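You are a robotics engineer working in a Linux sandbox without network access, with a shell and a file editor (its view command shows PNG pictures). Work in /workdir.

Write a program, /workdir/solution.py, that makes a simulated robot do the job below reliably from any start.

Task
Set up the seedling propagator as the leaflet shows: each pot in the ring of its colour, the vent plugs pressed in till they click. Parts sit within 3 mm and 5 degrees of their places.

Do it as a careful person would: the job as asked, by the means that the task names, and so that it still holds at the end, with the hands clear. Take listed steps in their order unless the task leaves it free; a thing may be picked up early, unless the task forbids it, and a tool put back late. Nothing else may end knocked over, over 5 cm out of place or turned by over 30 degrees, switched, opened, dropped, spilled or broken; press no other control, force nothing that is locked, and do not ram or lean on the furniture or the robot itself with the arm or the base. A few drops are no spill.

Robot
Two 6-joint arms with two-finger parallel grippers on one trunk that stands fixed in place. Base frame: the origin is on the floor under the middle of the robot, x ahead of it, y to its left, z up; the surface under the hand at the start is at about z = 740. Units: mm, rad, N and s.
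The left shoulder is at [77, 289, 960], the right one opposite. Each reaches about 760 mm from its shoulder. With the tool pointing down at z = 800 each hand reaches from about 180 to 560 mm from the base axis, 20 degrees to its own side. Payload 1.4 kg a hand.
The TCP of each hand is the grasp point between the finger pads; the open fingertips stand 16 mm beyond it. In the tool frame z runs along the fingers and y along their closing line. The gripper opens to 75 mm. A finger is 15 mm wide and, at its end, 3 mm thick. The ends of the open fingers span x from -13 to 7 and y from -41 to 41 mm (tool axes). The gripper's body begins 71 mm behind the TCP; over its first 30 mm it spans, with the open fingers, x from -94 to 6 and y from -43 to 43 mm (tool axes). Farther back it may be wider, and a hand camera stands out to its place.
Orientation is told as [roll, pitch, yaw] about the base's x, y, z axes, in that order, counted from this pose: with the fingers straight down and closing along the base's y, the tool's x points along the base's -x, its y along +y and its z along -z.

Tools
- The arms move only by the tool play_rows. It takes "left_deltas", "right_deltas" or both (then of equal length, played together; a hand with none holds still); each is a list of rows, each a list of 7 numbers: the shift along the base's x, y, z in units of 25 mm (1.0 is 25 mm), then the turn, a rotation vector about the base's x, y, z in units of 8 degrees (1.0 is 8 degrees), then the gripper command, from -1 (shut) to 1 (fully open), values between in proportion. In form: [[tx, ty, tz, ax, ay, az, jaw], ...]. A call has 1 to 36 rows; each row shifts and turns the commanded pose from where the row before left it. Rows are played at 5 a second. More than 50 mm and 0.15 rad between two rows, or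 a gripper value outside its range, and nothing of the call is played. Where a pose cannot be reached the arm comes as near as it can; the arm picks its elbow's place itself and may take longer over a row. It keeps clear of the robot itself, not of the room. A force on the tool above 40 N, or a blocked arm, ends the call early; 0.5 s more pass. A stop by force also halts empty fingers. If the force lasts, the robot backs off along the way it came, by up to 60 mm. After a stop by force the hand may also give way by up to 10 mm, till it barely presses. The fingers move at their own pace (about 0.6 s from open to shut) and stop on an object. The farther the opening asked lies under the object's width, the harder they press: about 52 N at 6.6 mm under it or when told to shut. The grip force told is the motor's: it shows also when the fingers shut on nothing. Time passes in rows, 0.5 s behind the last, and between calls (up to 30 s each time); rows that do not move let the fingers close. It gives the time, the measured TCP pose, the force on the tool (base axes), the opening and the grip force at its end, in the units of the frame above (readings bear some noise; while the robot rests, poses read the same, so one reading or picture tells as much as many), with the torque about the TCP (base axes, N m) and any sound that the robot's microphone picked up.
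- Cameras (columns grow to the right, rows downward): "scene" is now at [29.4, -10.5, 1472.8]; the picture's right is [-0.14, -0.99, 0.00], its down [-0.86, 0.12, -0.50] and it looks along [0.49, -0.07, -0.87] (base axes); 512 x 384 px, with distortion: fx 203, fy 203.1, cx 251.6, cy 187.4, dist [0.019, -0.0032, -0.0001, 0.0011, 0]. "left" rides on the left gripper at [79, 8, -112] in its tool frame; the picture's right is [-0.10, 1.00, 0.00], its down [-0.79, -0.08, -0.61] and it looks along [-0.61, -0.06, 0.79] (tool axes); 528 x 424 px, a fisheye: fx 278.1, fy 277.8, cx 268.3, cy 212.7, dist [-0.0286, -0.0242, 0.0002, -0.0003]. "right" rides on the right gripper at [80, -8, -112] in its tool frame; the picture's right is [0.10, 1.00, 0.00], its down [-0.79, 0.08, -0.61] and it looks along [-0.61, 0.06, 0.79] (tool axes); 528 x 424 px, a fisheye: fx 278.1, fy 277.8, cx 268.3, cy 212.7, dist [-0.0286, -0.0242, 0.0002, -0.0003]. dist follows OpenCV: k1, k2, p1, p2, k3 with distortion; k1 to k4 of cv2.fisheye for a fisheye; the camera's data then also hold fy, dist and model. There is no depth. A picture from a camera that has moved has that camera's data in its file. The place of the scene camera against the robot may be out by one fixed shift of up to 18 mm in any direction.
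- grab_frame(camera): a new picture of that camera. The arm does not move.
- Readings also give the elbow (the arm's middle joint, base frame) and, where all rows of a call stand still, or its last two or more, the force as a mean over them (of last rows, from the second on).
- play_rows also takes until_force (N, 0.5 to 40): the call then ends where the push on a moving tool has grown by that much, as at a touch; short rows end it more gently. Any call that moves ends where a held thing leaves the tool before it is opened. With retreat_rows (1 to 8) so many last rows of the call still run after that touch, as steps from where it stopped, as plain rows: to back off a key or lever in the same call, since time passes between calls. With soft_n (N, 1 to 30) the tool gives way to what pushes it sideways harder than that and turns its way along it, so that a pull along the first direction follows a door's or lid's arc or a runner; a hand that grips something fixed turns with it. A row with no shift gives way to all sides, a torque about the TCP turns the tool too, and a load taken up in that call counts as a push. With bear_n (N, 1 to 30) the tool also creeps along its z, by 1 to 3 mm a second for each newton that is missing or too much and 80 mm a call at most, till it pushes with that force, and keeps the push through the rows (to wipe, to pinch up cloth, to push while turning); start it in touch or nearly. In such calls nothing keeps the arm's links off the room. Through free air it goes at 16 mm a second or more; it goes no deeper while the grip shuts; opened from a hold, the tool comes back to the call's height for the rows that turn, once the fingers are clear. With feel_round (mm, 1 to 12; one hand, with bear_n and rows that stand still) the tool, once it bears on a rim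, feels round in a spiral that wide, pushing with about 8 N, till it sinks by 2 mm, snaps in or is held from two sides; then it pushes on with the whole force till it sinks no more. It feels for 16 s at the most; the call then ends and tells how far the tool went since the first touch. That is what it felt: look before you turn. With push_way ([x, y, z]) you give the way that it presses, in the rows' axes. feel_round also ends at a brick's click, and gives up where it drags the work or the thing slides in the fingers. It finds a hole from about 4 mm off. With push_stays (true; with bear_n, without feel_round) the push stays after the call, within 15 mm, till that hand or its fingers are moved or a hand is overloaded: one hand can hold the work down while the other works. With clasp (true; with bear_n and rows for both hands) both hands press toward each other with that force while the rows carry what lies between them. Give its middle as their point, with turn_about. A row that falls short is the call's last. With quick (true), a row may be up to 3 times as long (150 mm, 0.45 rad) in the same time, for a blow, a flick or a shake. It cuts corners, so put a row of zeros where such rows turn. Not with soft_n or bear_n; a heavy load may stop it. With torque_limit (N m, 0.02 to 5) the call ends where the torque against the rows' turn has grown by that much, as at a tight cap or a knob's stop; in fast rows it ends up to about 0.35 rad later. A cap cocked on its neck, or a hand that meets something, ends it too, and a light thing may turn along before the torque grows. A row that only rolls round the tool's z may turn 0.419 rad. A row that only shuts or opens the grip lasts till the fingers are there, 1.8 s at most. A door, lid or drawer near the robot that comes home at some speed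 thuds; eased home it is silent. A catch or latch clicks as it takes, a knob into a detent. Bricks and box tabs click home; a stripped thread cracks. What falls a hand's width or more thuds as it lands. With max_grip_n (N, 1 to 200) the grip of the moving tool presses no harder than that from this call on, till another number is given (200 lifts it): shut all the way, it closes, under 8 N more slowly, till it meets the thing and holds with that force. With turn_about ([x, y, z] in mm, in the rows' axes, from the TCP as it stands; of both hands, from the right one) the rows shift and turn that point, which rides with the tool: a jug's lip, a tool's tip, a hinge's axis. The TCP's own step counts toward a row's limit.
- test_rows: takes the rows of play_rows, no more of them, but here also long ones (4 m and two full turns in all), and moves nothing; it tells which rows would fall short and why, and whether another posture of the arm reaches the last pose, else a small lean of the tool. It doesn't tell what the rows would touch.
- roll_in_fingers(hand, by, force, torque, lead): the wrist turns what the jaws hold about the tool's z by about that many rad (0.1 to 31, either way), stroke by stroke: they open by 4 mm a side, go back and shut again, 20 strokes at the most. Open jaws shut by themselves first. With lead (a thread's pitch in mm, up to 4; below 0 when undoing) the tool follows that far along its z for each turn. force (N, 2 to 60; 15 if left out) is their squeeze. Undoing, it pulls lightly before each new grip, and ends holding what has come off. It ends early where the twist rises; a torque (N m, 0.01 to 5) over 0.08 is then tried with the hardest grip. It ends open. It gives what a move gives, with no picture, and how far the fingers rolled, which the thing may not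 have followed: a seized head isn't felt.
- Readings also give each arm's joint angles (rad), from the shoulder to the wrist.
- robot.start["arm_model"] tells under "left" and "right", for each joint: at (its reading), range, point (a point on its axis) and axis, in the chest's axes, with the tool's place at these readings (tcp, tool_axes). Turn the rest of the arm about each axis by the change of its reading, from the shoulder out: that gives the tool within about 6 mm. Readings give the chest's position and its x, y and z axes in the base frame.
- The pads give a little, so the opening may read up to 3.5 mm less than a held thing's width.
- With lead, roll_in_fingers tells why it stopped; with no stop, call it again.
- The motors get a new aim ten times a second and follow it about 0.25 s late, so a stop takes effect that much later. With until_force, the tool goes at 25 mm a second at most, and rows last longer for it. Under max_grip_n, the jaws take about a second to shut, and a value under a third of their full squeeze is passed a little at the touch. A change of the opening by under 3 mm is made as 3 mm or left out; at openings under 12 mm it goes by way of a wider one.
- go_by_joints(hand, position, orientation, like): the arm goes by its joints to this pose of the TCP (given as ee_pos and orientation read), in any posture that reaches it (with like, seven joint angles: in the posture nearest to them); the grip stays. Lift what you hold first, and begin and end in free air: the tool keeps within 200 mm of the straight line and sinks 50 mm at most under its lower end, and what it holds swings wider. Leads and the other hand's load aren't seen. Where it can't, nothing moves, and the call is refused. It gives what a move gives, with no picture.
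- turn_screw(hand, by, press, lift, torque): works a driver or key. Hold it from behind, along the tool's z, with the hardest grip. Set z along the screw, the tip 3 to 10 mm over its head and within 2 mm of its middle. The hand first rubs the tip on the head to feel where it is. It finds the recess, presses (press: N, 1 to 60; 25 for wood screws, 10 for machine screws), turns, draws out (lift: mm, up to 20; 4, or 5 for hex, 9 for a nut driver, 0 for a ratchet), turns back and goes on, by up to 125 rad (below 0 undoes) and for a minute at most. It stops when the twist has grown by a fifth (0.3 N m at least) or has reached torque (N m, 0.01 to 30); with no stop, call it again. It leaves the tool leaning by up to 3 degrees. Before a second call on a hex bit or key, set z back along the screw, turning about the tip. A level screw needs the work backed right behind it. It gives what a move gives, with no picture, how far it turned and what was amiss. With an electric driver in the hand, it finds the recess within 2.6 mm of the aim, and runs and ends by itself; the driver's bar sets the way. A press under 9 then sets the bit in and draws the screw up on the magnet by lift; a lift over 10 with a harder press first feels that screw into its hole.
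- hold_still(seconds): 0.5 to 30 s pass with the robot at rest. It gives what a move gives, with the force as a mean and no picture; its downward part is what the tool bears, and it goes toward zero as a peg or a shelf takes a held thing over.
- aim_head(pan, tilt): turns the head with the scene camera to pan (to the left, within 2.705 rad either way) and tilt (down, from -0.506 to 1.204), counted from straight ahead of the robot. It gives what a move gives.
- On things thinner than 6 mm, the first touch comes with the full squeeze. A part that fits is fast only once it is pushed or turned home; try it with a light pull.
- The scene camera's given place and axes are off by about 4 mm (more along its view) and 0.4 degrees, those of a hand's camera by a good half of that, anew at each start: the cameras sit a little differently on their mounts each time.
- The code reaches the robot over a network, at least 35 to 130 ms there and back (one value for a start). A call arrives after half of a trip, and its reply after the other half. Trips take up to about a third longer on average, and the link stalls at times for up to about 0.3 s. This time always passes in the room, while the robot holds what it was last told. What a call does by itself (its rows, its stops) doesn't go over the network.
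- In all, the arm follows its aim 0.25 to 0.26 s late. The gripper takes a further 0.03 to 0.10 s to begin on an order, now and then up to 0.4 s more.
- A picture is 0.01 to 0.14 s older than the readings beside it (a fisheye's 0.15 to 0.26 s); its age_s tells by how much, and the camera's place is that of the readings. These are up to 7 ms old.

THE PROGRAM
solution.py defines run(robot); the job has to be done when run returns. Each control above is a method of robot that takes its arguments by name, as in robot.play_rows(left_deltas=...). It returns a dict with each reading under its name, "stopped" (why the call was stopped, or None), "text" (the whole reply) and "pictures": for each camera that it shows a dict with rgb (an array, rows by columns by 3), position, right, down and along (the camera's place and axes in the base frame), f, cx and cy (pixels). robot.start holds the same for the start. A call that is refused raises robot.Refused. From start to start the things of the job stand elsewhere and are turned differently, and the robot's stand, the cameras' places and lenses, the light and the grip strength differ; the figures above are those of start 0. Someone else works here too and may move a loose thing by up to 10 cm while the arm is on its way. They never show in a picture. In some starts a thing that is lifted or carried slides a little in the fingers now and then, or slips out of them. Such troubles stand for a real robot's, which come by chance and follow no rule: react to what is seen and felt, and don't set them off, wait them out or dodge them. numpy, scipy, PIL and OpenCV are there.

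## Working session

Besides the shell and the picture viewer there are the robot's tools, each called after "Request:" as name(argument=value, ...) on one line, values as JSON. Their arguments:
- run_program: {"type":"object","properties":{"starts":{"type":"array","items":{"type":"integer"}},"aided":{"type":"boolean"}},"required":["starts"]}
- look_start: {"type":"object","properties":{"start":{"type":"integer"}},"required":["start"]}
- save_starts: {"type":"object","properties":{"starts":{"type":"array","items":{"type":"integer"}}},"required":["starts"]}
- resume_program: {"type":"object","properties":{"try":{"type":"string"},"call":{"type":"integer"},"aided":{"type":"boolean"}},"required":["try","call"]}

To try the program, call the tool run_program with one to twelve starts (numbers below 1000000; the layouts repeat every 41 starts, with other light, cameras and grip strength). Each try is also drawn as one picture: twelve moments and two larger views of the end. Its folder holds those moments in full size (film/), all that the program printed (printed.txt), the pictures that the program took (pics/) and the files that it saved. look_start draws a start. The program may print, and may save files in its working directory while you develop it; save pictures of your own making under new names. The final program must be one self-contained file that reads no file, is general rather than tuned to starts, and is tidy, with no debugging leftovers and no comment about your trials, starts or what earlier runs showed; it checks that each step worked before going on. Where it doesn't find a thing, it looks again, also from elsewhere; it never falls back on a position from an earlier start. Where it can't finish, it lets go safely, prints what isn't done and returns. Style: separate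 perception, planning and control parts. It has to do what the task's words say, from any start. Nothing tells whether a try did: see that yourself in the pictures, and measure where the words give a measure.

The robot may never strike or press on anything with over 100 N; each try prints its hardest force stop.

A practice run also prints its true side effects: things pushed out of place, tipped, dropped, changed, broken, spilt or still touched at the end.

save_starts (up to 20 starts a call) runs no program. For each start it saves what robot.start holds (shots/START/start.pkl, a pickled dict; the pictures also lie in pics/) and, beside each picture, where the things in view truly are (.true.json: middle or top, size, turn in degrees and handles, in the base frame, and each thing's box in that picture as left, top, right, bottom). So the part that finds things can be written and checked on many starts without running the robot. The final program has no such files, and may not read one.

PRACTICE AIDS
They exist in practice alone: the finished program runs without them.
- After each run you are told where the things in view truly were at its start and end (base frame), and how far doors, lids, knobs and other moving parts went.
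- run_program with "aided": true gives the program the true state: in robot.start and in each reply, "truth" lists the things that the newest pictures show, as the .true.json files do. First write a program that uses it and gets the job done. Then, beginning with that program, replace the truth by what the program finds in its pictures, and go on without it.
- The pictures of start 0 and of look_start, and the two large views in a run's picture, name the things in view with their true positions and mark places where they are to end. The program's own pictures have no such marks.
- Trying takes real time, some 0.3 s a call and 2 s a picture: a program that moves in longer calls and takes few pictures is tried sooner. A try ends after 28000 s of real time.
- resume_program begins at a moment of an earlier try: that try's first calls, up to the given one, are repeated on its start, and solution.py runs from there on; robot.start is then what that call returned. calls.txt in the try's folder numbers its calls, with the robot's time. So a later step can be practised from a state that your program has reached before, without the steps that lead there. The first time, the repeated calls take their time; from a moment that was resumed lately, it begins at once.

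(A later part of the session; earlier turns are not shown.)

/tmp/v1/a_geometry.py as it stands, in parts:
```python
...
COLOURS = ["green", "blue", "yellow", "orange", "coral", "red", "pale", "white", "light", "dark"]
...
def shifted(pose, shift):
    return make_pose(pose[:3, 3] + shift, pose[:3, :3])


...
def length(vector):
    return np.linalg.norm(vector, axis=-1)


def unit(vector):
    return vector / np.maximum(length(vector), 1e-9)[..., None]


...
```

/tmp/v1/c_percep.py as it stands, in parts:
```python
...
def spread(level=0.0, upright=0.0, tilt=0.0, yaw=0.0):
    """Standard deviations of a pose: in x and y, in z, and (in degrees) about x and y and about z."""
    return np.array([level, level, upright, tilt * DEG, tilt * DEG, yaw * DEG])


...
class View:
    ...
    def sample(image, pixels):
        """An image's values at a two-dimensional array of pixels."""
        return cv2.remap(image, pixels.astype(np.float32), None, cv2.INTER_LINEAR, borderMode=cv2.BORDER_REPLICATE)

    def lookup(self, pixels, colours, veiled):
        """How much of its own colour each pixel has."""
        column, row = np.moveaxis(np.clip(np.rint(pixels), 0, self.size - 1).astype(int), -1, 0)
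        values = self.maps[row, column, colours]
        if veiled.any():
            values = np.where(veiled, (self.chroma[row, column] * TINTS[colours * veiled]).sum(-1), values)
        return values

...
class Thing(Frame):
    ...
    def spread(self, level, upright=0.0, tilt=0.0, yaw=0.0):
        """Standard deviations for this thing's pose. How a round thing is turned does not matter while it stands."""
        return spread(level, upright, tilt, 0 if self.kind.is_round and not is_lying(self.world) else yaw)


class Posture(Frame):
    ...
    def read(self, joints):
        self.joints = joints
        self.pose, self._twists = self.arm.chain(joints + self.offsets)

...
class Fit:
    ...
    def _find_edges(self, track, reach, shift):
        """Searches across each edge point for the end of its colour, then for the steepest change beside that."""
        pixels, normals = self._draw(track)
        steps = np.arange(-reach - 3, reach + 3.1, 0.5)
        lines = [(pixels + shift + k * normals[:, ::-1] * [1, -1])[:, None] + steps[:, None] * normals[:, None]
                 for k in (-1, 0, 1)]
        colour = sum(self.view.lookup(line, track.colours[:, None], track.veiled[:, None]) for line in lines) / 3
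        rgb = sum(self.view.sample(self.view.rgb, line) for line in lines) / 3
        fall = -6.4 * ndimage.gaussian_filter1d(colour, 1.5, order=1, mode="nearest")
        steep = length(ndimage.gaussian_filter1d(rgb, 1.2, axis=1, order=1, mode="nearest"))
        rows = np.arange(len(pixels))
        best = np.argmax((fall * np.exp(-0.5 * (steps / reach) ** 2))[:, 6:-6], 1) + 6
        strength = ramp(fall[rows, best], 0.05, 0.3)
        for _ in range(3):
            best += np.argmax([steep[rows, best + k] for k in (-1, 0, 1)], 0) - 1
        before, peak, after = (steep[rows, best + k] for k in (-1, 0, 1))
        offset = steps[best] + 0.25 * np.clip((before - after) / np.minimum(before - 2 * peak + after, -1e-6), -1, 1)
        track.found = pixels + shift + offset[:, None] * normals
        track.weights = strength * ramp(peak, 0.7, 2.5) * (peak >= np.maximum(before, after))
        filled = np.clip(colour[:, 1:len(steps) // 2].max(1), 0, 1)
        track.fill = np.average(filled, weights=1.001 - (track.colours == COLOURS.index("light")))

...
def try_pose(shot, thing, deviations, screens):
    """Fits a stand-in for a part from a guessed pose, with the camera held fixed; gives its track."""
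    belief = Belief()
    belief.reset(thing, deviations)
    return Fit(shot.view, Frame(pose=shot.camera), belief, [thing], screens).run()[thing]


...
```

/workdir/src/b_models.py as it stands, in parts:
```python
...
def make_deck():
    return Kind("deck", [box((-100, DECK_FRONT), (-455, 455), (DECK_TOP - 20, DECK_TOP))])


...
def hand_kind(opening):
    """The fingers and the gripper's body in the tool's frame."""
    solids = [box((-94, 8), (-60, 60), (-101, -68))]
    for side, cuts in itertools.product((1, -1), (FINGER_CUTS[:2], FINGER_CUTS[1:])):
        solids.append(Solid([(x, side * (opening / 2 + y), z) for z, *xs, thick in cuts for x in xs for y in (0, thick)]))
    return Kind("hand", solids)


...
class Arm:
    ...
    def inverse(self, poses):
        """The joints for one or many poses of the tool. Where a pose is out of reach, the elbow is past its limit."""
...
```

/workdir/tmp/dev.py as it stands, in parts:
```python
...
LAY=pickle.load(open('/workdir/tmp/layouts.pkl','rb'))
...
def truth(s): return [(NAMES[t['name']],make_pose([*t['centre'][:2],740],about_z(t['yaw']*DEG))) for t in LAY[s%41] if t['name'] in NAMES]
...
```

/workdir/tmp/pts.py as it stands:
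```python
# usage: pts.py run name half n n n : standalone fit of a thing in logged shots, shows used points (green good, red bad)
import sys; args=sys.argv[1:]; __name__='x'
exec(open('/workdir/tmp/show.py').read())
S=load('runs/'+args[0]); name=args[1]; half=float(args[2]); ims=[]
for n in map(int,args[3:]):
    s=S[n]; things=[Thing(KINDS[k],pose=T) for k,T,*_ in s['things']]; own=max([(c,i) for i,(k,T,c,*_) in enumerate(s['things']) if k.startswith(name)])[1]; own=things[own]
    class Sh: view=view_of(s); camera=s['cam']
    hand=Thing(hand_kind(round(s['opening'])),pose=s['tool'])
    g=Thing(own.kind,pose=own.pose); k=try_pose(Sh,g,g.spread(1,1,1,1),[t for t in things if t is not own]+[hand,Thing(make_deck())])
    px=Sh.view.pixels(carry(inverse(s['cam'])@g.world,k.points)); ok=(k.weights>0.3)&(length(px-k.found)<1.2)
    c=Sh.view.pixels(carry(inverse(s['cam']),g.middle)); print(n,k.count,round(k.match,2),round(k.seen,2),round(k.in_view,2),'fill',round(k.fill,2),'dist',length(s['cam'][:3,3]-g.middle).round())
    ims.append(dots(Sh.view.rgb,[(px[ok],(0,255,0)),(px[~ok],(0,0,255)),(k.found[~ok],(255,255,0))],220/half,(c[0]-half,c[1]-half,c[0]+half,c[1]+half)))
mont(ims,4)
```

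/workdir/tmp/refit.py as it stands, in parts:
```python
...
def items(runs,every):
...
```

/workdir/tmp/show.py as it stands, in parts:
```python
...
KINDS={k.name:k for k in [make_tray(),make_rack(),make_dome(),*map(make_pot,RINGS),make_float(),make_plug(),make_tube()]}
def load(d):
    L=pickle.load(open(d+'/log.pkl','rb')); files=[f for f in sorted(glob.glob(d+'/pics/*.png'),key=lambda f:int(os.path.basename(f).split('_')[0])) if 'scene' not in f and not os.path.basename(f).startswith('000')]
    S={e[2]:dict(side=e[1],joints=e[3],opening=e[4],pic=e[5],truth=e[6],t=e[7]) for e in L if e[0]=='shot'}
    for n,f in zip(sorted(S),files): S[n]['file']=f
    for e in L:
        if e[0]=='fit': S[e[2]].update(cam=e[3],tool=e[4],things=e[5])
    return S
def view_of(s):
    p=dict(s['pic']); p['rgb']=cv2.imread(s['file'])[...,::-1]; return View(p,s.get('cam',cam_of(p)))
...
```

View /workdir/tmp/m.png

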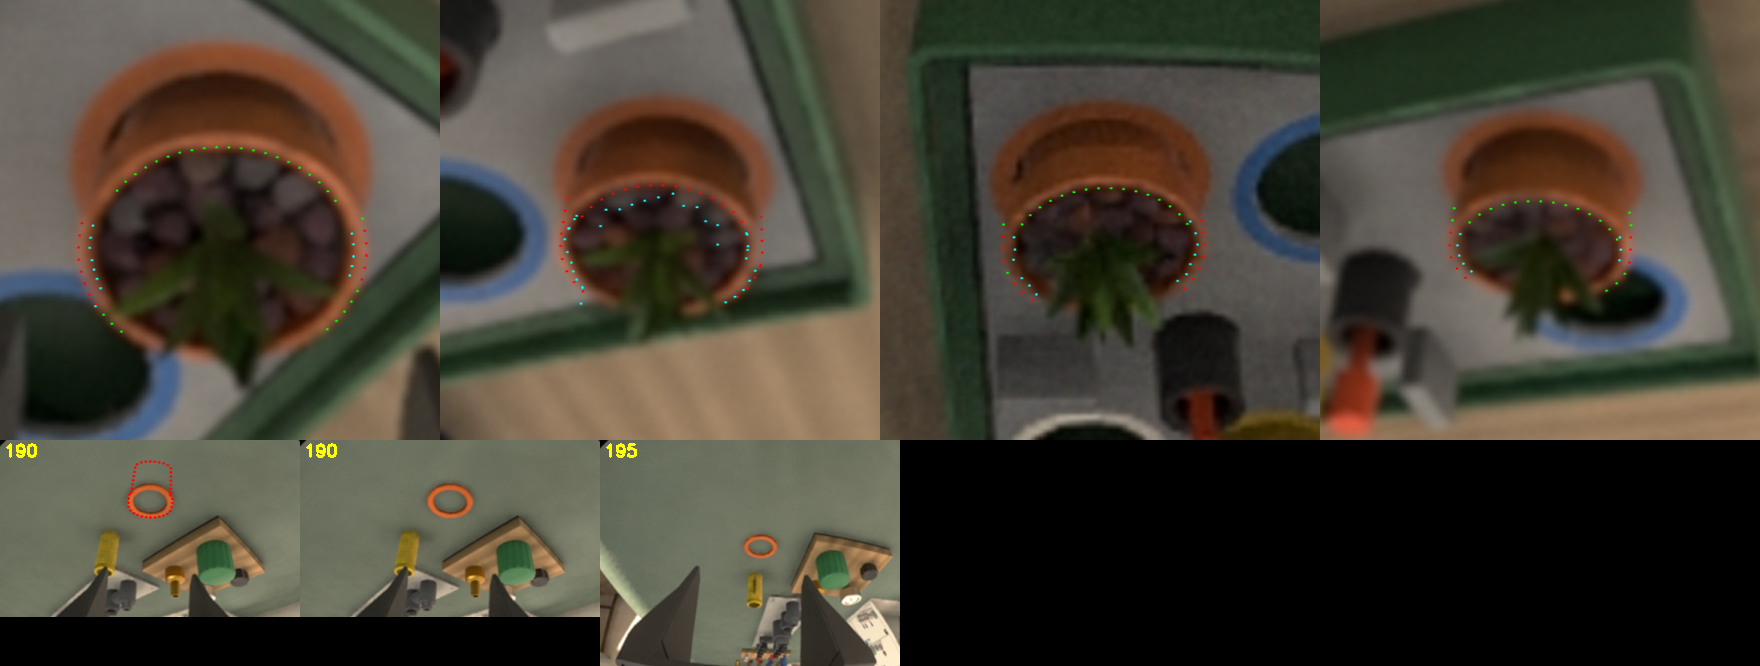

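```bash
cd /workdir && export OMP_NUM_THREADS=1 OPENBLAS_NUM_THREADS=1 && cat > tmp/bench.py <<'EOF'
# standalone fits from logged poses: match per kind, poses saved for comparison
import sys; args=sys.argv[1:]; __name__='x'
exec(open('/workdir/tmp/show.py').read())
out={}; rng=np.random.default_rng(0)
for run in args[1:]:
    S=load('runs/'+run)
    for n,s in S.items():
        if 'things' not in s or n%3: continue
        things=[Thing(KINDS[k],pose=T) for k,T,*_ in s['things']]
        class Sh: view=view_of(s); camera=s['cam']
        hand=Thing(hand_kind(round(s['opening'])),pose=s['tool'])
        for i,(own,(k,T,c,m,*_)) in enumerate(zip(things,s['things'])):
            d=rng.normal(0,0.6,3)
            if c<10 or m<0.2 or length(own.middle-s['cam'][:3,3])>290: continue
            g=Thing(own.kind,pose=shifted(own.pose,d)); t=try_pose(Sh,g,g.spread(1,1,1,1),[t for t in things if t is not own]+[hand,Thing(make_deck())])
            out[run,n,i]=(k,t.count,t.match,inverse(s['cam'])[:3,:3]@(g.middle-own.middle))
pickle.dump(out,open(args[0],'wb'))
EOF
cat > tmp/bcmp.py <<'EOF'
import pickle,sys,numpy as np,collections
np.set_printoptions(precision=2,suppress=True,linewidth=170)
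A,B=[pickle.load(open(f,'rb')) for f in sys.argv[1:3]]; by=collections.defaultdict(list)
for k in A:
    if k in B and A[k][1]>=10: by[A[k][0]].append([A[k][2],B[k][2],*(B[k][3]-A[k][3]),*A[k][3],*B[k][3]])
for k,v in sorted(by.items()):
    v=np.array(v); print(f'{k:11}',len(v),'mean',v[:,:2].mean(0),'p10',np.percentile(v[:,:2],10,axis=0),'shift',v[:,2:5].mean(0),'sd',v[:,5:8].std(0),v[:,8:].std(0))
EOF
rm -rf /tmp/v1; cp -r src /tmp/v1; python - <<'EOF'
def sub(f,a,b):
    s=open(f).read(); assert a in s,(f,a); open(f,'w').write(s.replace(a,b))
sub('/tmp/v1/c_percep.py','''        steep = length(ndimage.gaussian_filter1d(rgb, 1.2, axis=1, order=1, mode="nearest"))
''','')
sub('/tmp/v1/c_percep.py','''        for _ in range(3):
            best +=''','''        contrast = unit(rgb[rows, best + 3] - rgb[rows, best - 3])
        steep = (ndimage.gaussian_filter1d(rgb, 1.2, axis=1, order=1, mode="nearest") * contrast[:, None]).sum(-1)
        for _ in range(3):
            best +=''')
EOF
R="029_start43 029_start57 029_start59 029_start45 030_start16 028_start5"; python tmp/bench.py /tmp/b0.pkl $R & SRC=/tmp/v1 python tmp/bench.py /tmp/b1.pkl $R; wait; python tmp/bcmp.py /tmp/b0.pkl /tmp/b1.pkl; SRC=/tmp/v1 python tmp/pts.py 030_start16 orange 55 153 154 155 156
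python - <<'EOF'
exec(open('tmp/dev.py').read())
P=np.array([[T[:2,3] for n,T in truth(s)] for s in sorted(LAY) ]) if isinstance(LAY,dict) else np.array([[T[:2,3] for n,T in truth(s)] for s in range(len(LAY))])
print(P.min(1).min(0),P.max(1).max(0),np.sort(P.min(1)[:,1]).round(),np.sort(P.max(1)[:,1]).round())
EOF
```

```text
blue pot    87 mean [0.84 0.88] p10 [0.68 0.75] shift [-0.02  0.    0.05] sd [0.42 0.35 0.58] [0.39 0.35 0.54]
dome        61 mean [0.79 0.8 ] p10 [0.61 0.6 ] shift [0.01 0.02 0.01] sd [0.5  0.38 0.56] [0.49 0.35 0.53]
float       114 mean [0.92 0.94] p10 [0.77 0.79] shift [ 0.   -0.01 -0.  ] sd [0.23 0.24 0.54] [0.23 0.24 0.54]
orange pot  95 mean [0.84 0.87] p10 [0.7  0.74] shift [-0.02 -0.05  0.04] sd [0.46 0.41 0.59] [0.46 0.4  0.59]
plug        131 mean [0.93 0.93] p10 [0.79 0.8 ] shift [ 0. -0.  0.] sd [0.29 0.18 0.51] [0.29 0.18 0.52]
rack        168 mean [0.93 0.93] p10 [0.81 0.82] shift [ 0. -0.  0.] sd [0.13 0.18 0.23] [0.13 0.22 0.23]
tray        163 mean [0.8 0.8] p10 [0.66 0.66] shift [-0.02 -0.02  0.01] sd [0.65 0.95 0.89] [0.73 0.97 0.89]
tube        96 mean [0.86 0.86] p10 [0.65 0.65] shift [-0.01  0.03  0.  ] sd [0.24 0.46 0.63] [0.22 0.46 0.63]
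white pot   76 mean [0.87 0.87] p10 [0.72 0.74] shift [ 0.   -0.01  0.02] sd [0.26 0.2  0.46] [0.25 0.2  0.46]
yellow pot  110 mean [0.9  0.91] p10 [0.82 0.84] shift [-0.02 -0.03  0.03] sd [0.41 0.25 0.58] [0.42 0.26 0.58]
153 43 0.63 0.7 0.93 fill 0.92 dist 170.0
154 33 0.15 0.66 0.89 fill 0.57 dist 241.0
155 31 0.49 0.64 0.88 fill 1.0 dist 240.0
156 29 0.72 0.64 0.88 fill 0.82 dist 264.0
[ 195. -578.] [744. 379.] [-578. -539. -514. -512. -509. -468. -465. -462. -443. -441. -440. -439. -430. -423. -417. -411. -409. -406. -401. -400. -400. -387. -380. -355. -326. -322. -306. -293.
 -277. -261.] [ 85.  87. 129. 131. 142. 143. 162. 163. 164. 165. 177. 184. 189. 194. 198. 199. 215. 226. 227. 228. 246. 259. 265. 298. 306. 309. 310. 348. 367. 379.]
```

```bash
cd /workdir && export OMP_NUM_THREADS=1 OPENBLAS_NUM_THREADS=1 && cat >> tmp/pts.py <<'EOF'
if os.environ.get('PROF'):
    i=np.flatnonzero(~ok)[::6]
    for j in i:
        line=px[j]+np.arange(-6,4.1,1)[:,None]*k.normals[j]
        print(px[j].round(),COLOURS[k.colours[j]],'w',k.weights[j].round(2),'off',((k.found[j]-px[j])@k.normals[j]).round(1)); print('  col',Sh.view.lookup(line,np.full(len(line),k.colours[j]),np.zeros(len(line),bool))); r=Sh.view.sample(Sh.view.rgb,line[None])[0]; print(r.T.round())
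EOF
PROF=1 SRC=/tmp/v1 python tmp/pts.py 030_start16 orange 55 153;  PROF=1 SRC=/tmp/v1 python tmp/pts.py 030_start16 orange 55 154 | head -22
```

```text
153 43 0.63 0.7 0.93 fill 0.92 dist 170.0
[233. 165.] orange w 0.19 off -1.3
  col [1.   1.   0.45 0.   0.   0.   0.   0.   0.   0.   0.  ]
[[ 36.  59.  90. 115. 126. 118.  94.  67.  49.  41.  39.]
 [ 14.  29.  51.  69.  81.  85.  79.  67.  56.  50.  48.]
 [  5.  16.  33.  51.  69.  82.  85.  77.  63.  50.  40.]]
[231. 147.] orange w 1.0 off -2.5
  col [0.   0.26 0.97 1.   0.99 0.17 0.   0.   0.   0.   0.  ]
[[ 32.  48.  76. 101. 126. 142. 140. 128. 117. 112. 112.]
 [ 18.  27.  43.  57.  74.  90.  99. 100. 101. 103. 106.]
 [ 13.  17.  27.  35.  48.  66.  79.  86.  91.  95.  98.]]
154 33 0.15 0.66 0.89 fill 0.57 dist 241.0
[241. 121.] orange w 1.0 off -2.4
  col [0.   0.   0.   0.6  0.56 0.   0.   0.   0.   0.   0.  ]
[[ 64.  62.  60.  66.  90. 126. 152. 155. 138. 115.  92.]
 [ 45.  42.  36.  35.  50.  78. 104. 118. 119. 113. 102.]
 [ 43.  39.  29.  24.  33.  58.  85. 105. 116. 122. 123.]]
[291. 117.] orange w 1.0 off -3.4
  col [0. 0. 0. 0. 0. 0. 0. 0. 0. 0. 0.]
[[ 67.  89. 112. 127. 130. 124. 119. 117. 115. 115. 115.]
 [ 43.  54.  70.  82.  89.  95. 102. 107. 110. 111. 111.]
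 [ 34.  41.  52.  61.  70.  81.  92. 101. 104. 105. 106.]]
[285. 133.] orange w 1.0 off -0.6
  col [0.63 1.   1.   1.   0.87 0.59 0.59 0.   0.   0.   0.  ]
[[ 43.  56.  85. 118. 127. 105.  67.  36.  24.  22.  27.]
 [ 20.  23.  41.  67.  78.  67.  48.  33.  31.  33.  38.]
 [ 12.  10.  22.  43.  53.  44.  27.  16.  16.  18.  22.]]
[286. 115.] light w 1.0 off 1.0
  col [-0.54 -0.74 -0.71 -0.77 -0.69 -0.47 -0.83 -0.83 -1.42 -1.34 -1.29]
[[123. 115. 107. 109. 127. 142. 125.  90.  57.  54.  59.]
 [ 80.  73.  65.  63.  76.  88.  76.  53.  35.  41.  49.]
 [ 60.  53.  44.  40.  51.  63.  55.  39.  27.  37.  47.]]
[270. 106.] light w 0.0 off 1.9
```

```bash
cd /workdir && cp /tmp/v1/c_percep.py src/c_percep.py && awk '$1>=400 && $1<=800' runs/030_start10/dbg.txt | grep -v lower | cut -c1-200 | grep -iv "rack [0-9]*/.*tray" | head -70
```

```text
 402.4   #53 m1 white pot 106/0.12 e[ 7.9 47.5 13. ]t0.0/81 BAD tube:0.35
 402.4    sightings
 419.5   #54 m4 white pot 107/0.24 e[ 7.9 47.5 13. ]t0.0/81
 419.5    sightings 0.70/[ 333. -180.]t80
 419.5 relocated white pot [ 333.3 -179.8  755.2]
 419.5 SEARCH tube
 425.8   #55 m1 tube 49/0.27 e[12.1 30.8 11. ]t0.0/90
 425.8    sightings 0.71/[343.  35.]t90 0.71/[388.  36.]t90
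 425.8 relocated tube [343.   34.8 750.9]
 425.8 MOVE rack right w 7 tilt 15 cost 0.1 from [ 455. -262.  740.] to [493. -33. 744.] cpu 63
 448.7 grasp miss [-0.1  0.4 -0.5][ 0.3 -0.2  0. ]
 449.9 closed 7.3 7
 466.6 align [ 2.3 -0.4  2.7][-0.4  0.4 -0.1]
 469.3 align [ 1.  -1.9 -0.3][-0.6  0.4 -0.2]
 470.9 align [-0.1 -0.3 -0.4][-0.5  0.6 -0. ]
 472.5 entered [-2.4 -0.1 -0.7][-0.5  1.3  0.1] [ 1.1  1.3 -1.2]
 483.2 align [-0.6  0.1 -0.2][-0.   0.3  0. ]
 484.8 entered [-3.1 -1.5 -0.9][-0.7  0.8  0.1] [0.9 0.4 0.4]
 488.3 down [-3.1 -2.2 -4.2][-0.7  0.9  0. ] fault 7.33 [0.  0.9 2.5]
 492.2 align [-1.  -0.1 -0.4][-0.2  0.2  0. ]
 498.5 align [-0.4  0.9 -0.9][-0.   0.1 -0. ]
 506.0 align [-1.   0.5 -1.2][-0.1  0.2  0.1]
 512.2 align [-0.4  0.9 -0.5][-0.1  0.2  0.1]
 517.4 entered [-1.7  0.1 -0.1][-0.4  0.7  0.1] [ 1.2  0.9 -1. ]
 519.7 down [-2.7 -0.7 -3.6][-0.2  0.6  0.1] fault 5.56 [0.3 0.9 2.4]
 523.7 align [-0.4  1.1  0.3][ 0.2 -0.4  0.1]
 526.5 align [-0.4  0.2 -1. ][ 0.1 -0.3  0. ]
 528.4 entered [0.1 1.  2.8][0. 0. 0.] [ 1.2  1.  -0.7]
 530.7 down [ 0.4 -1.2 -0.7][-0.2  0.4 -0.1] fault 2.09 [-2.  -1.1 -0.7]
 534.9 released [ 0.4 -1.3 -0.3][-0.4 -0.4 -0.1] fault 1.87
 534.9 DONE rack
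 534.9 MOVE tube right w 22 tilt 80 cost 8.53 from [344.  34. 751.] to [391.  56. 751.] cpu 77
 545.5   #77 m2 tube 51/1.00 e[-0.9  0.1 -0.1]t90.0/90
 545.5    refit 51/1.00/t90 51/1.00/t90 False
 548.6   #78 m1 tube 72/1.00 e[-1.1  0.1 -0.1]t90.0/90
 548.6    refit 72/1.00/t90 72/1.00/t90 False
 550.7   #79 m1 tube 83/0.99 e[-1.1  0.1 -0.1]t90.0/90 BAD plug:0.40
 550.7 grasp miss [-0.5 -0.1  0.2][ 0.2  0.2 -0.1]
 552.4 closed 20.8 22
 552.4   #80 m1 tube 62/0.92 e[-1.5  0.1  0.1]t89.4/90 BAD plug:0.39
 554.2   #81 m1 tube 62/0.94 e[-1.5  0.5 -0.4]t88.9/91
 568.6   #82 m2 tube 62/0.93 e[ 0.8 -0.1 -0.4]t91.2/88 BAD plug:0.41
 575.3   #83 m5 tube 63/0.90 e[-0.2 -0.5 -0.1]t89.4/89 BAD plug:0.35
 579.6   #84 m3 tube 70/1.00 e[0.7 0.3 0.4]t89.6/90
 579.6 released [ 0.1  0.6 -0.4][-0.2 -0.4 -0.4] fault 0.99
 579.6 MOVE tube left w 22 tilt -50 cost 5.84 from [391.  55. 751.] to [367. 110. 740.] cpu 81
 601.5   #85 m4 tube 60/0.87 e[0.2 0.8 0.6]t90.1/90 BAD plug:0.30
 601.5    refit 60/0.87/t90 52/1.00/t90 False
 606.8   #86 m2 tube 70/0.70 e[0.2 0.4 0. ]t90.4/90 BAD plug:0.17 white pot:0.39
 606.8    refit 70/0.71/t90 58/0.84/t90 False
 610.7   #87 m2 tube 88/0.42 e[0.2 0.4 0. ]t90.4/90 BAD plug:0.11
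 612.5 AGAIN
 612.5   #88 m1 tube 88/0.46 e[ 0.2  0.2 -0.1]t90.4/90 BAD plug:0.14
 615.4 grasp miss [ 0.4 -0.1  0.7][ 0.2  1.6 -0. ]
 616.5 closed 20.8 22
 616.5   #89 m3 tube 74/0.16 e[ 0.1  0.5 -0.6]t90.6/90 BAD plug:0.08
 618.6   #90 m1 tube 72/0.15 e[-0.3  0.4 -0.4]t91.5/89 BAD plug:0.29
 618.6    refit 76/0.13/t92 71/0.45/t78 False
 630.0   #91 m2 tube 77/0.53 e[-0.1  0.8 -0.5]t0.7/179 BAD plug:0.33
 630.0    refit 82/0.28/t1 73/0.52/t1 False
 637.9   #92 m6 tube 77/0.52 e[-0.3  1.  -0.5]t0.6/179 BAD plug:0.33
 637.9    refit 81/0.26/t1 55/0.43/t20 False
 642.7   #93 m3 tube 69/0.60 e[-1.   1.  -0.1]t0.1/180 BAD plug:0.30
 642.7 released [-2.   2.   0.1][-0.1 -0.1  0. ] fault 2.86
 642.7 SEARCH plug
 662.7   #94 m4 plug 35/0.74 e[-0.1  1.1 -4. ]t0.0/90
 662.7 MOVE tube right w 22 tilt 10 cost 0.23 from [369. 108. 739.] to [493. -30. 744.] cpu 87
 668.1   #95 m1 tube 51/0.82 e[-1.2  1.1 -0.8]t0.2/180 rack 187/0.97 e[-0.1  1.2  0.1]y0.2t0.1/0
 668.1    refit 51/0.82/t0 42/1.00/t180 False
 671.5   #96 m1 tube 68/0.84 e[-1.3  1.  -0.7]t0.3/180 rack 176/0.97 e[-0.   1.2  0.1]y0.1t0.1/0
```

```bash
cd /workdir && awk '$1>=405' runs/030_start3/dbg.txt | grep -v "lower\|refit.*False\|TEXT" | sed 's/ rack .*//; s/ BAD.*//' | cut -c1-150 | head -130
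```

```text
 405.2   #58 m3
 405.2 down [-0.7 -0.3  0.4][-0.   0.2  0. ] fault 1.01 [1.6 1.  0.7]
 409.3   #59 m3
 409.3 released [-0.7 -0.3  0.7][ 0.2 -0.1  0.1] fault 1.39
 409.3 DONE rack
 409.3 MOVE tube left w 22 tilt 70 cost 9.75 from [495.   2. 751.] to [355. 200. 751.] cpu 66
 434.1   #60 m4 tube 53/1.00 e[ 0.7 -4.5 -0.1]t90.0/90
 439.3   #61 m2 tube 70/1.00 e[ 0.5 -4.4 -0.1]t90.0/90
 444.8   #62 m3 tube 76/0.99 e[ 0.3 -4.4 -0.1]t90.0/90
 449.8 grasp miss [ 0.7 -0.8  0.7][-0.3 -0.5 -0.1]
 450.9 closed 20.9 22
 450.9   #63 m5 tube 58/0.84 e[-0.6 -4.2  0.5]t89.2/90
 452.7   #64 m1 tube 58/0.88 e[-0.7 -4.3  0.2]t89.3/90
 469.4   #65 m3 tube 58/0.88 e[3.5 0.7 1.6]t91.3/89
 478.8   #66 m7 tube 58/0.82 e[ 2.7 -0.1  1.1]t89.1/90
 483.2   #67 m3 tube 67/0.98 e[-0.7  0.5  0.9]t89.1/90
 483.2 released [-2.   3.4 -0.6][ 0.7 -0.4 -0.7] fault 4.43
 483.2 MOVE tube left w 22 tilt -50 cost 7.56 from [357. 197. 752.] to [331. 218. 740.] cpu 73
 507.6   #68 m4 tube 59/0.86 e[-1.  -1.9  0.9]t89.6/90
 510.9   #69 m1 tube 68/0.82 e[-0.7 -1.5  0.5]t89.9/90
 514.1   #70 m2 tube 17/1.00 e[-0.5 -1.5  0.3]t89.9/90
 521.6 grasp miss [-3.5  2.3 -1.3][-0.   0.4 -0.1]
 521.6 closed 40.0 22
 522.6 MISHAP the fingers missed the tube
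 522.6 SEARCH tube
 547.9   #71 m12 tube 46/0.87 e[-0.5 -1.1  0.3]t89.9/90
 547.9 MOVE tube right w 22 tilt -70 cost 8.4 from [357. 195. 751.] to [319. 200. 751.] cpu 79
 556.6   #72 m1 tube 48/1.00 e[-0.6 -0.9  0.3]t90.0/90
 560.2   #73 m1 tube 70/0.84 e[-0.6 -1.   0.3]t90.3/90
 562.1   #74 m1 tube 76/0.82 e[-0.5 -1.1  0.3]t90.3/90
 564.8 grasp miss [-0.8  0.3 -0. ][0.4 0.  0.1]
 566.0 closed 20.9 22
 566.0   #75 m3 tube 48/0.67 e[ 0.1 -0.9  0.2]t89.3/91
 567.8   #76 m1 tube 48/0.70 e[ 0.4 -0.7 -0.1]t89.9/90
 572.8   #77 m1 tube 48/0.68 e[-0.3 -0.7  0.3]t89.7/91
 579.7   #78 m5 tube 48/0.66 e[-0.4 -0.9 -0. ]t90.9/90
 584.2   #79 m3 tube 69/0.85 e[ 0.3 -0.9 -0.1]t90.9/90
 584.2 released [-1.2 -2.2 -0.4][-0.8  0.5 -0. ] fault 2.64
 584.2 MOVE tube left w 22 tilt 85 cost 8.53 from [320. 202. 751.] to [301. 200. 751.] cpu 86
 609.2   #80 m4 tube 50/1.00 e[-0.2 -0.8 -0.1]t90.9/90
 614.0   #81 m2 tube 71/1.00 e[-0.2 -0.4  0.3]t90.4/90
 618.4   #82 m3 tube 83/0.88 e[-0.2  0.1  0.6]t89.9/90
 621.1 grasp miss [ 0.7 -0.   0.2][-0.2 -0.4 -0.1]
 622.3 closed 20.9 22
 622.3   #83 m3 tube 63/0.91 e[-0.1  0.4  0.7]t89.8/90
 624.4   #84 m1 tube 63/0.93 e[0.2 0.4 0.4]t89.9/90
 635.7 STOPPED stopped in row 11 (left hand): the held thing left the tool; the commanded pose is now the measured one [ 0.4  0.  -0.3] 0.0
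 635.7 MISHAP the left arm was stopped (the held thing left the tool)
 639.3 SEARCH tube
 658.6   #85 m7 tube 44/0.23 e[29.   7.8 -0.1]t90.0/90
 658.6    sightings
 676.5   #86 m4 tube 42/0.20 e[29.   7.8 -0.1]t90.0/90
 676.5    sightings 0.83/[203. 215.]t90 0.83/[241. 193.]t90
 676.5 relocated tube [203.  214.6 750.9]
 676.5 MOVE tube left w 22 tilt 70 cost 10.04 from [203. 215. 751.] to [301. 200. 751.] cpu 95
 691.1   #87 m2 tube 47/1.00 e[-0.1  0.5 -0.1]t90.0/90
 695.5   #88 m2 tube 69/1.00 e[ 0.   0.4 -0.1]t90.0/90
 698.5   #89 m2 tube 83/1.00 e[ 0.1  0.2 -0.1]t90.0/90
 698.5 grasp miss [-0.7  0.1  0.1][-0.1  0.2 -0.1]
 700.3 closed 20.9 22
 700.3   #90 m1 tube 62/0.98 e[-0.2 -0.1  0.5]t90.6/90
 702.2   #91 m1 tube 62/1.00 e[-0.   0.2  0.2]t90.2/89
 712.9   #92 m2 tube 62/0.99 e[-1.  -1.2  1.2]t89.9/89
 721.8   #93 m7 tube 62/0.94 e[-0.5 -1.   0.5]t90.9/90
 726.2   #94 m3 tube 66/1.00 e[-1.4 -0.9  0.5]t89.6/90
 726.2 released [-1.6  1.9 -0.4][-0.4  0.  -0. ] fault 2.6
 726.2 MOVE tube left w 22 tilt -50 cost 6.37 from [303. 198. 751.] to [241. 164. 740.] cpu 102
 748.2   #95 m3 tube 58/1.00 e[-1.   0.2  0.5]t90.1/90
 752.0   #96 m1 tube 67/1.00 e[-1.   0.4  0.5]t90.3/90
 754.5   #97 m1 tube 85/0.72 e[-0.9  0.8  0.8]t89.9/90
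 754.5 grasp miss [0.3 0.4 1.7][ 0.3 -0.5  0.1]
 756.0 closed 20.5 22
 756.0   #98 m1 tube 69/0.52 e[-1.2  0.5  0.6]t89.1/90
 757.9   #99 m1 tube 70/0.50 e[-1.4  0.4  1.1]t89.4/90
 757.9    refit 68/0.52/t92 61/0.82/t77 True
 768.9   #100 m2 tube 57/0.45 e[-3.4  3.8 -6.9]t0.4/13
 768.9    refit 55/0.47/t2 60/0.78/t15 True
 780.4   #101 m7 tube 59/0.77 e[-1.6  1.5 -9.9]t2.1/4
 784.6   #102 m3 tube 57/0.09 e[-29.4 -11.4  11. ]t0.0/90
 784.6 released [-2.6 -5.6  0. ][-0. -0.  0.] fault 6.17
 784.6 SEARCH white pot
 794.5   #103 m2 white pot 103/0.84 e[-0.7 -7.9  0.8]t80.5/81
 794.5 SEARCH tube
 815.5   #104 m5 tube 48/0.15 e[-29.4 -11.4  11. ]t0.0/90
 815.5    sightings
 833.1   #105 m4 tube 48/0.20 e[-29.4 -11.4  11. ]t0.0/90
 833.1    sightings 0.83/[293. 185.]t90
 833.1 relocated tube [292.6 186.3 750.9]
 833.1 MOVE tube left w 22 tilt -80 cost 10.51 from [293. 186. 751.] to [319. 164. 751.] cpu 114
 850.8   #106 m2 tube 47/1.00 e[ 0.2 -3.1 -0.1]t90.0/90
 855.5   #107 m2 tube 66/1.00 e[ 0.3 -3.1 -0.1]t90.0/90
 860.0   #108 m3 tube 77/0.99 e[ 0.4 -3.3 -0.1]t90.0/90
 860.0 grasp miss [ 0.  -0.8  1. ][0.  0.1 0.1]
 861.5 closed 20.9 22
 861.5   #109 m1 tube 34/0.90 e[ 0.1 -2.6  0.5]t89.8/90
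 863.4   #110 m1 tube 34/0.90 e[-0.5 -2.3  0.6]t90.1/89
 868.4 STOPPED stopped in row 21 (left hand): the held thing left the tool; the commanded pose is now the measured one [-0.8  0.5 -0.9] 0.0
 868.4 MISHAP the left arm was stopped (the held thing left the tool)
 872.1 SEARCH tube
 890.9   #111 m6 tube 46/1.00 e[ 0.3 -2.7 -0.1]t90.0/90
 890.9 MOVE tube left w 22 tilt -75 cost 10.24 from [282. 173. 751.] to [301. 164. 751.] cpu 121
 912.9   #112 m4 tube 47/1.00 e[ 0.5 -2.2 -0.1]t90.0/90
 917.3   #113 m2 tube 67/1.00 e[ 0.5 -2.3 -0.1]t90.0/90
 920.7   #114 m2 tube 78/0.99 e[ 0.6 -2.2 -0.1]t90.0/90
 923.4 grasp miss [-1.2 -0.   0.5][ 0.1 -0.1  0. ]
 924.6 closed 20.9 22
 924.6   #115 m3 tube 34/0.97 e[ 0.4 -2.2  0.5]t89.2/90
 926.5   #116 m1 tube 33/0.94 e[-0.5 -2.1  0.6]t90.1/89
 935.7   #117 m2 tube 34/0.95 e[-0.2 -0.9  2.7]t89.8/89
 941.1   #118 m4 tube 36/0.91 e[ 0.4 -2.1  2.2]t90.5/89
 945.3   #119 m3 tube 65/1.00 e[-0.5 -2.1  1. ]t89.6/90
 945.3 released [-2.5  1.1 -1. ][-0.4  0.   0. ] fault 2.98
 945.3 MOVE tube left w 22 tilt -50 cost 6.5 from [303. 163. 752.] to [259. 218. 740.] cpu 128
 957.1   #120 m2 tube 59/0.87 e[-1.3 -2.1  1.2]t89.9/90
 961.9   #121 m2 tube 68/0.65 e[-1.1 -2.5  0.7]t90.3/90
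 965.5   #122 m2 tube 85/0.41 e[-1.1 -2.5  0.7]t90.3/90
 967.3 AGAIN
 967.3   #123 m1 tube 85/0.41 e[-1.1 -2.5  0.7]t90.3/90
 970.1 grasp miss [-0.6 -0.2 -0.8][ 0.4 -0.1  0.1]
 971.2 closed 20.7 22
 971.2   #124 m3 tube 73/0.12 e[-0.2 -2.3  0.1]t90.5/91
 973.1   #125 m1 tube 81/0.18 e[-0.7 -2.1  0.6]t90.7/91
 990.3   #126 m3 tube 75/0.40 e[-1.1 -2.  -0.6]t0.2/178
 998.2   #127 m6 tube 75/0.33 e[-1.  -2.  -0.8]t1.1/177
1002.7   #128 m3 tube 69/0.61 e[-0.9 -1.9  0. ]t0.1/180
1002.7 released [ 0.9  2.9 -0. ][ 0.1  0.1 -0. ] fault 3.04
1002.7 SEARCH plug
1017.0   #129 m3 plug 34/0.85 e[-0.  -5.3 -4. ]t0.0/90
1017.0 MOVE tube left w 22 tilt 10 cost 0.36 from [258. 215. 739.] to [363.  29. 744.] cpu 133
1022.7   #130 m1 tube 50/0.82 e[-0.6 -1.8 -0.8]t0.1/180
```

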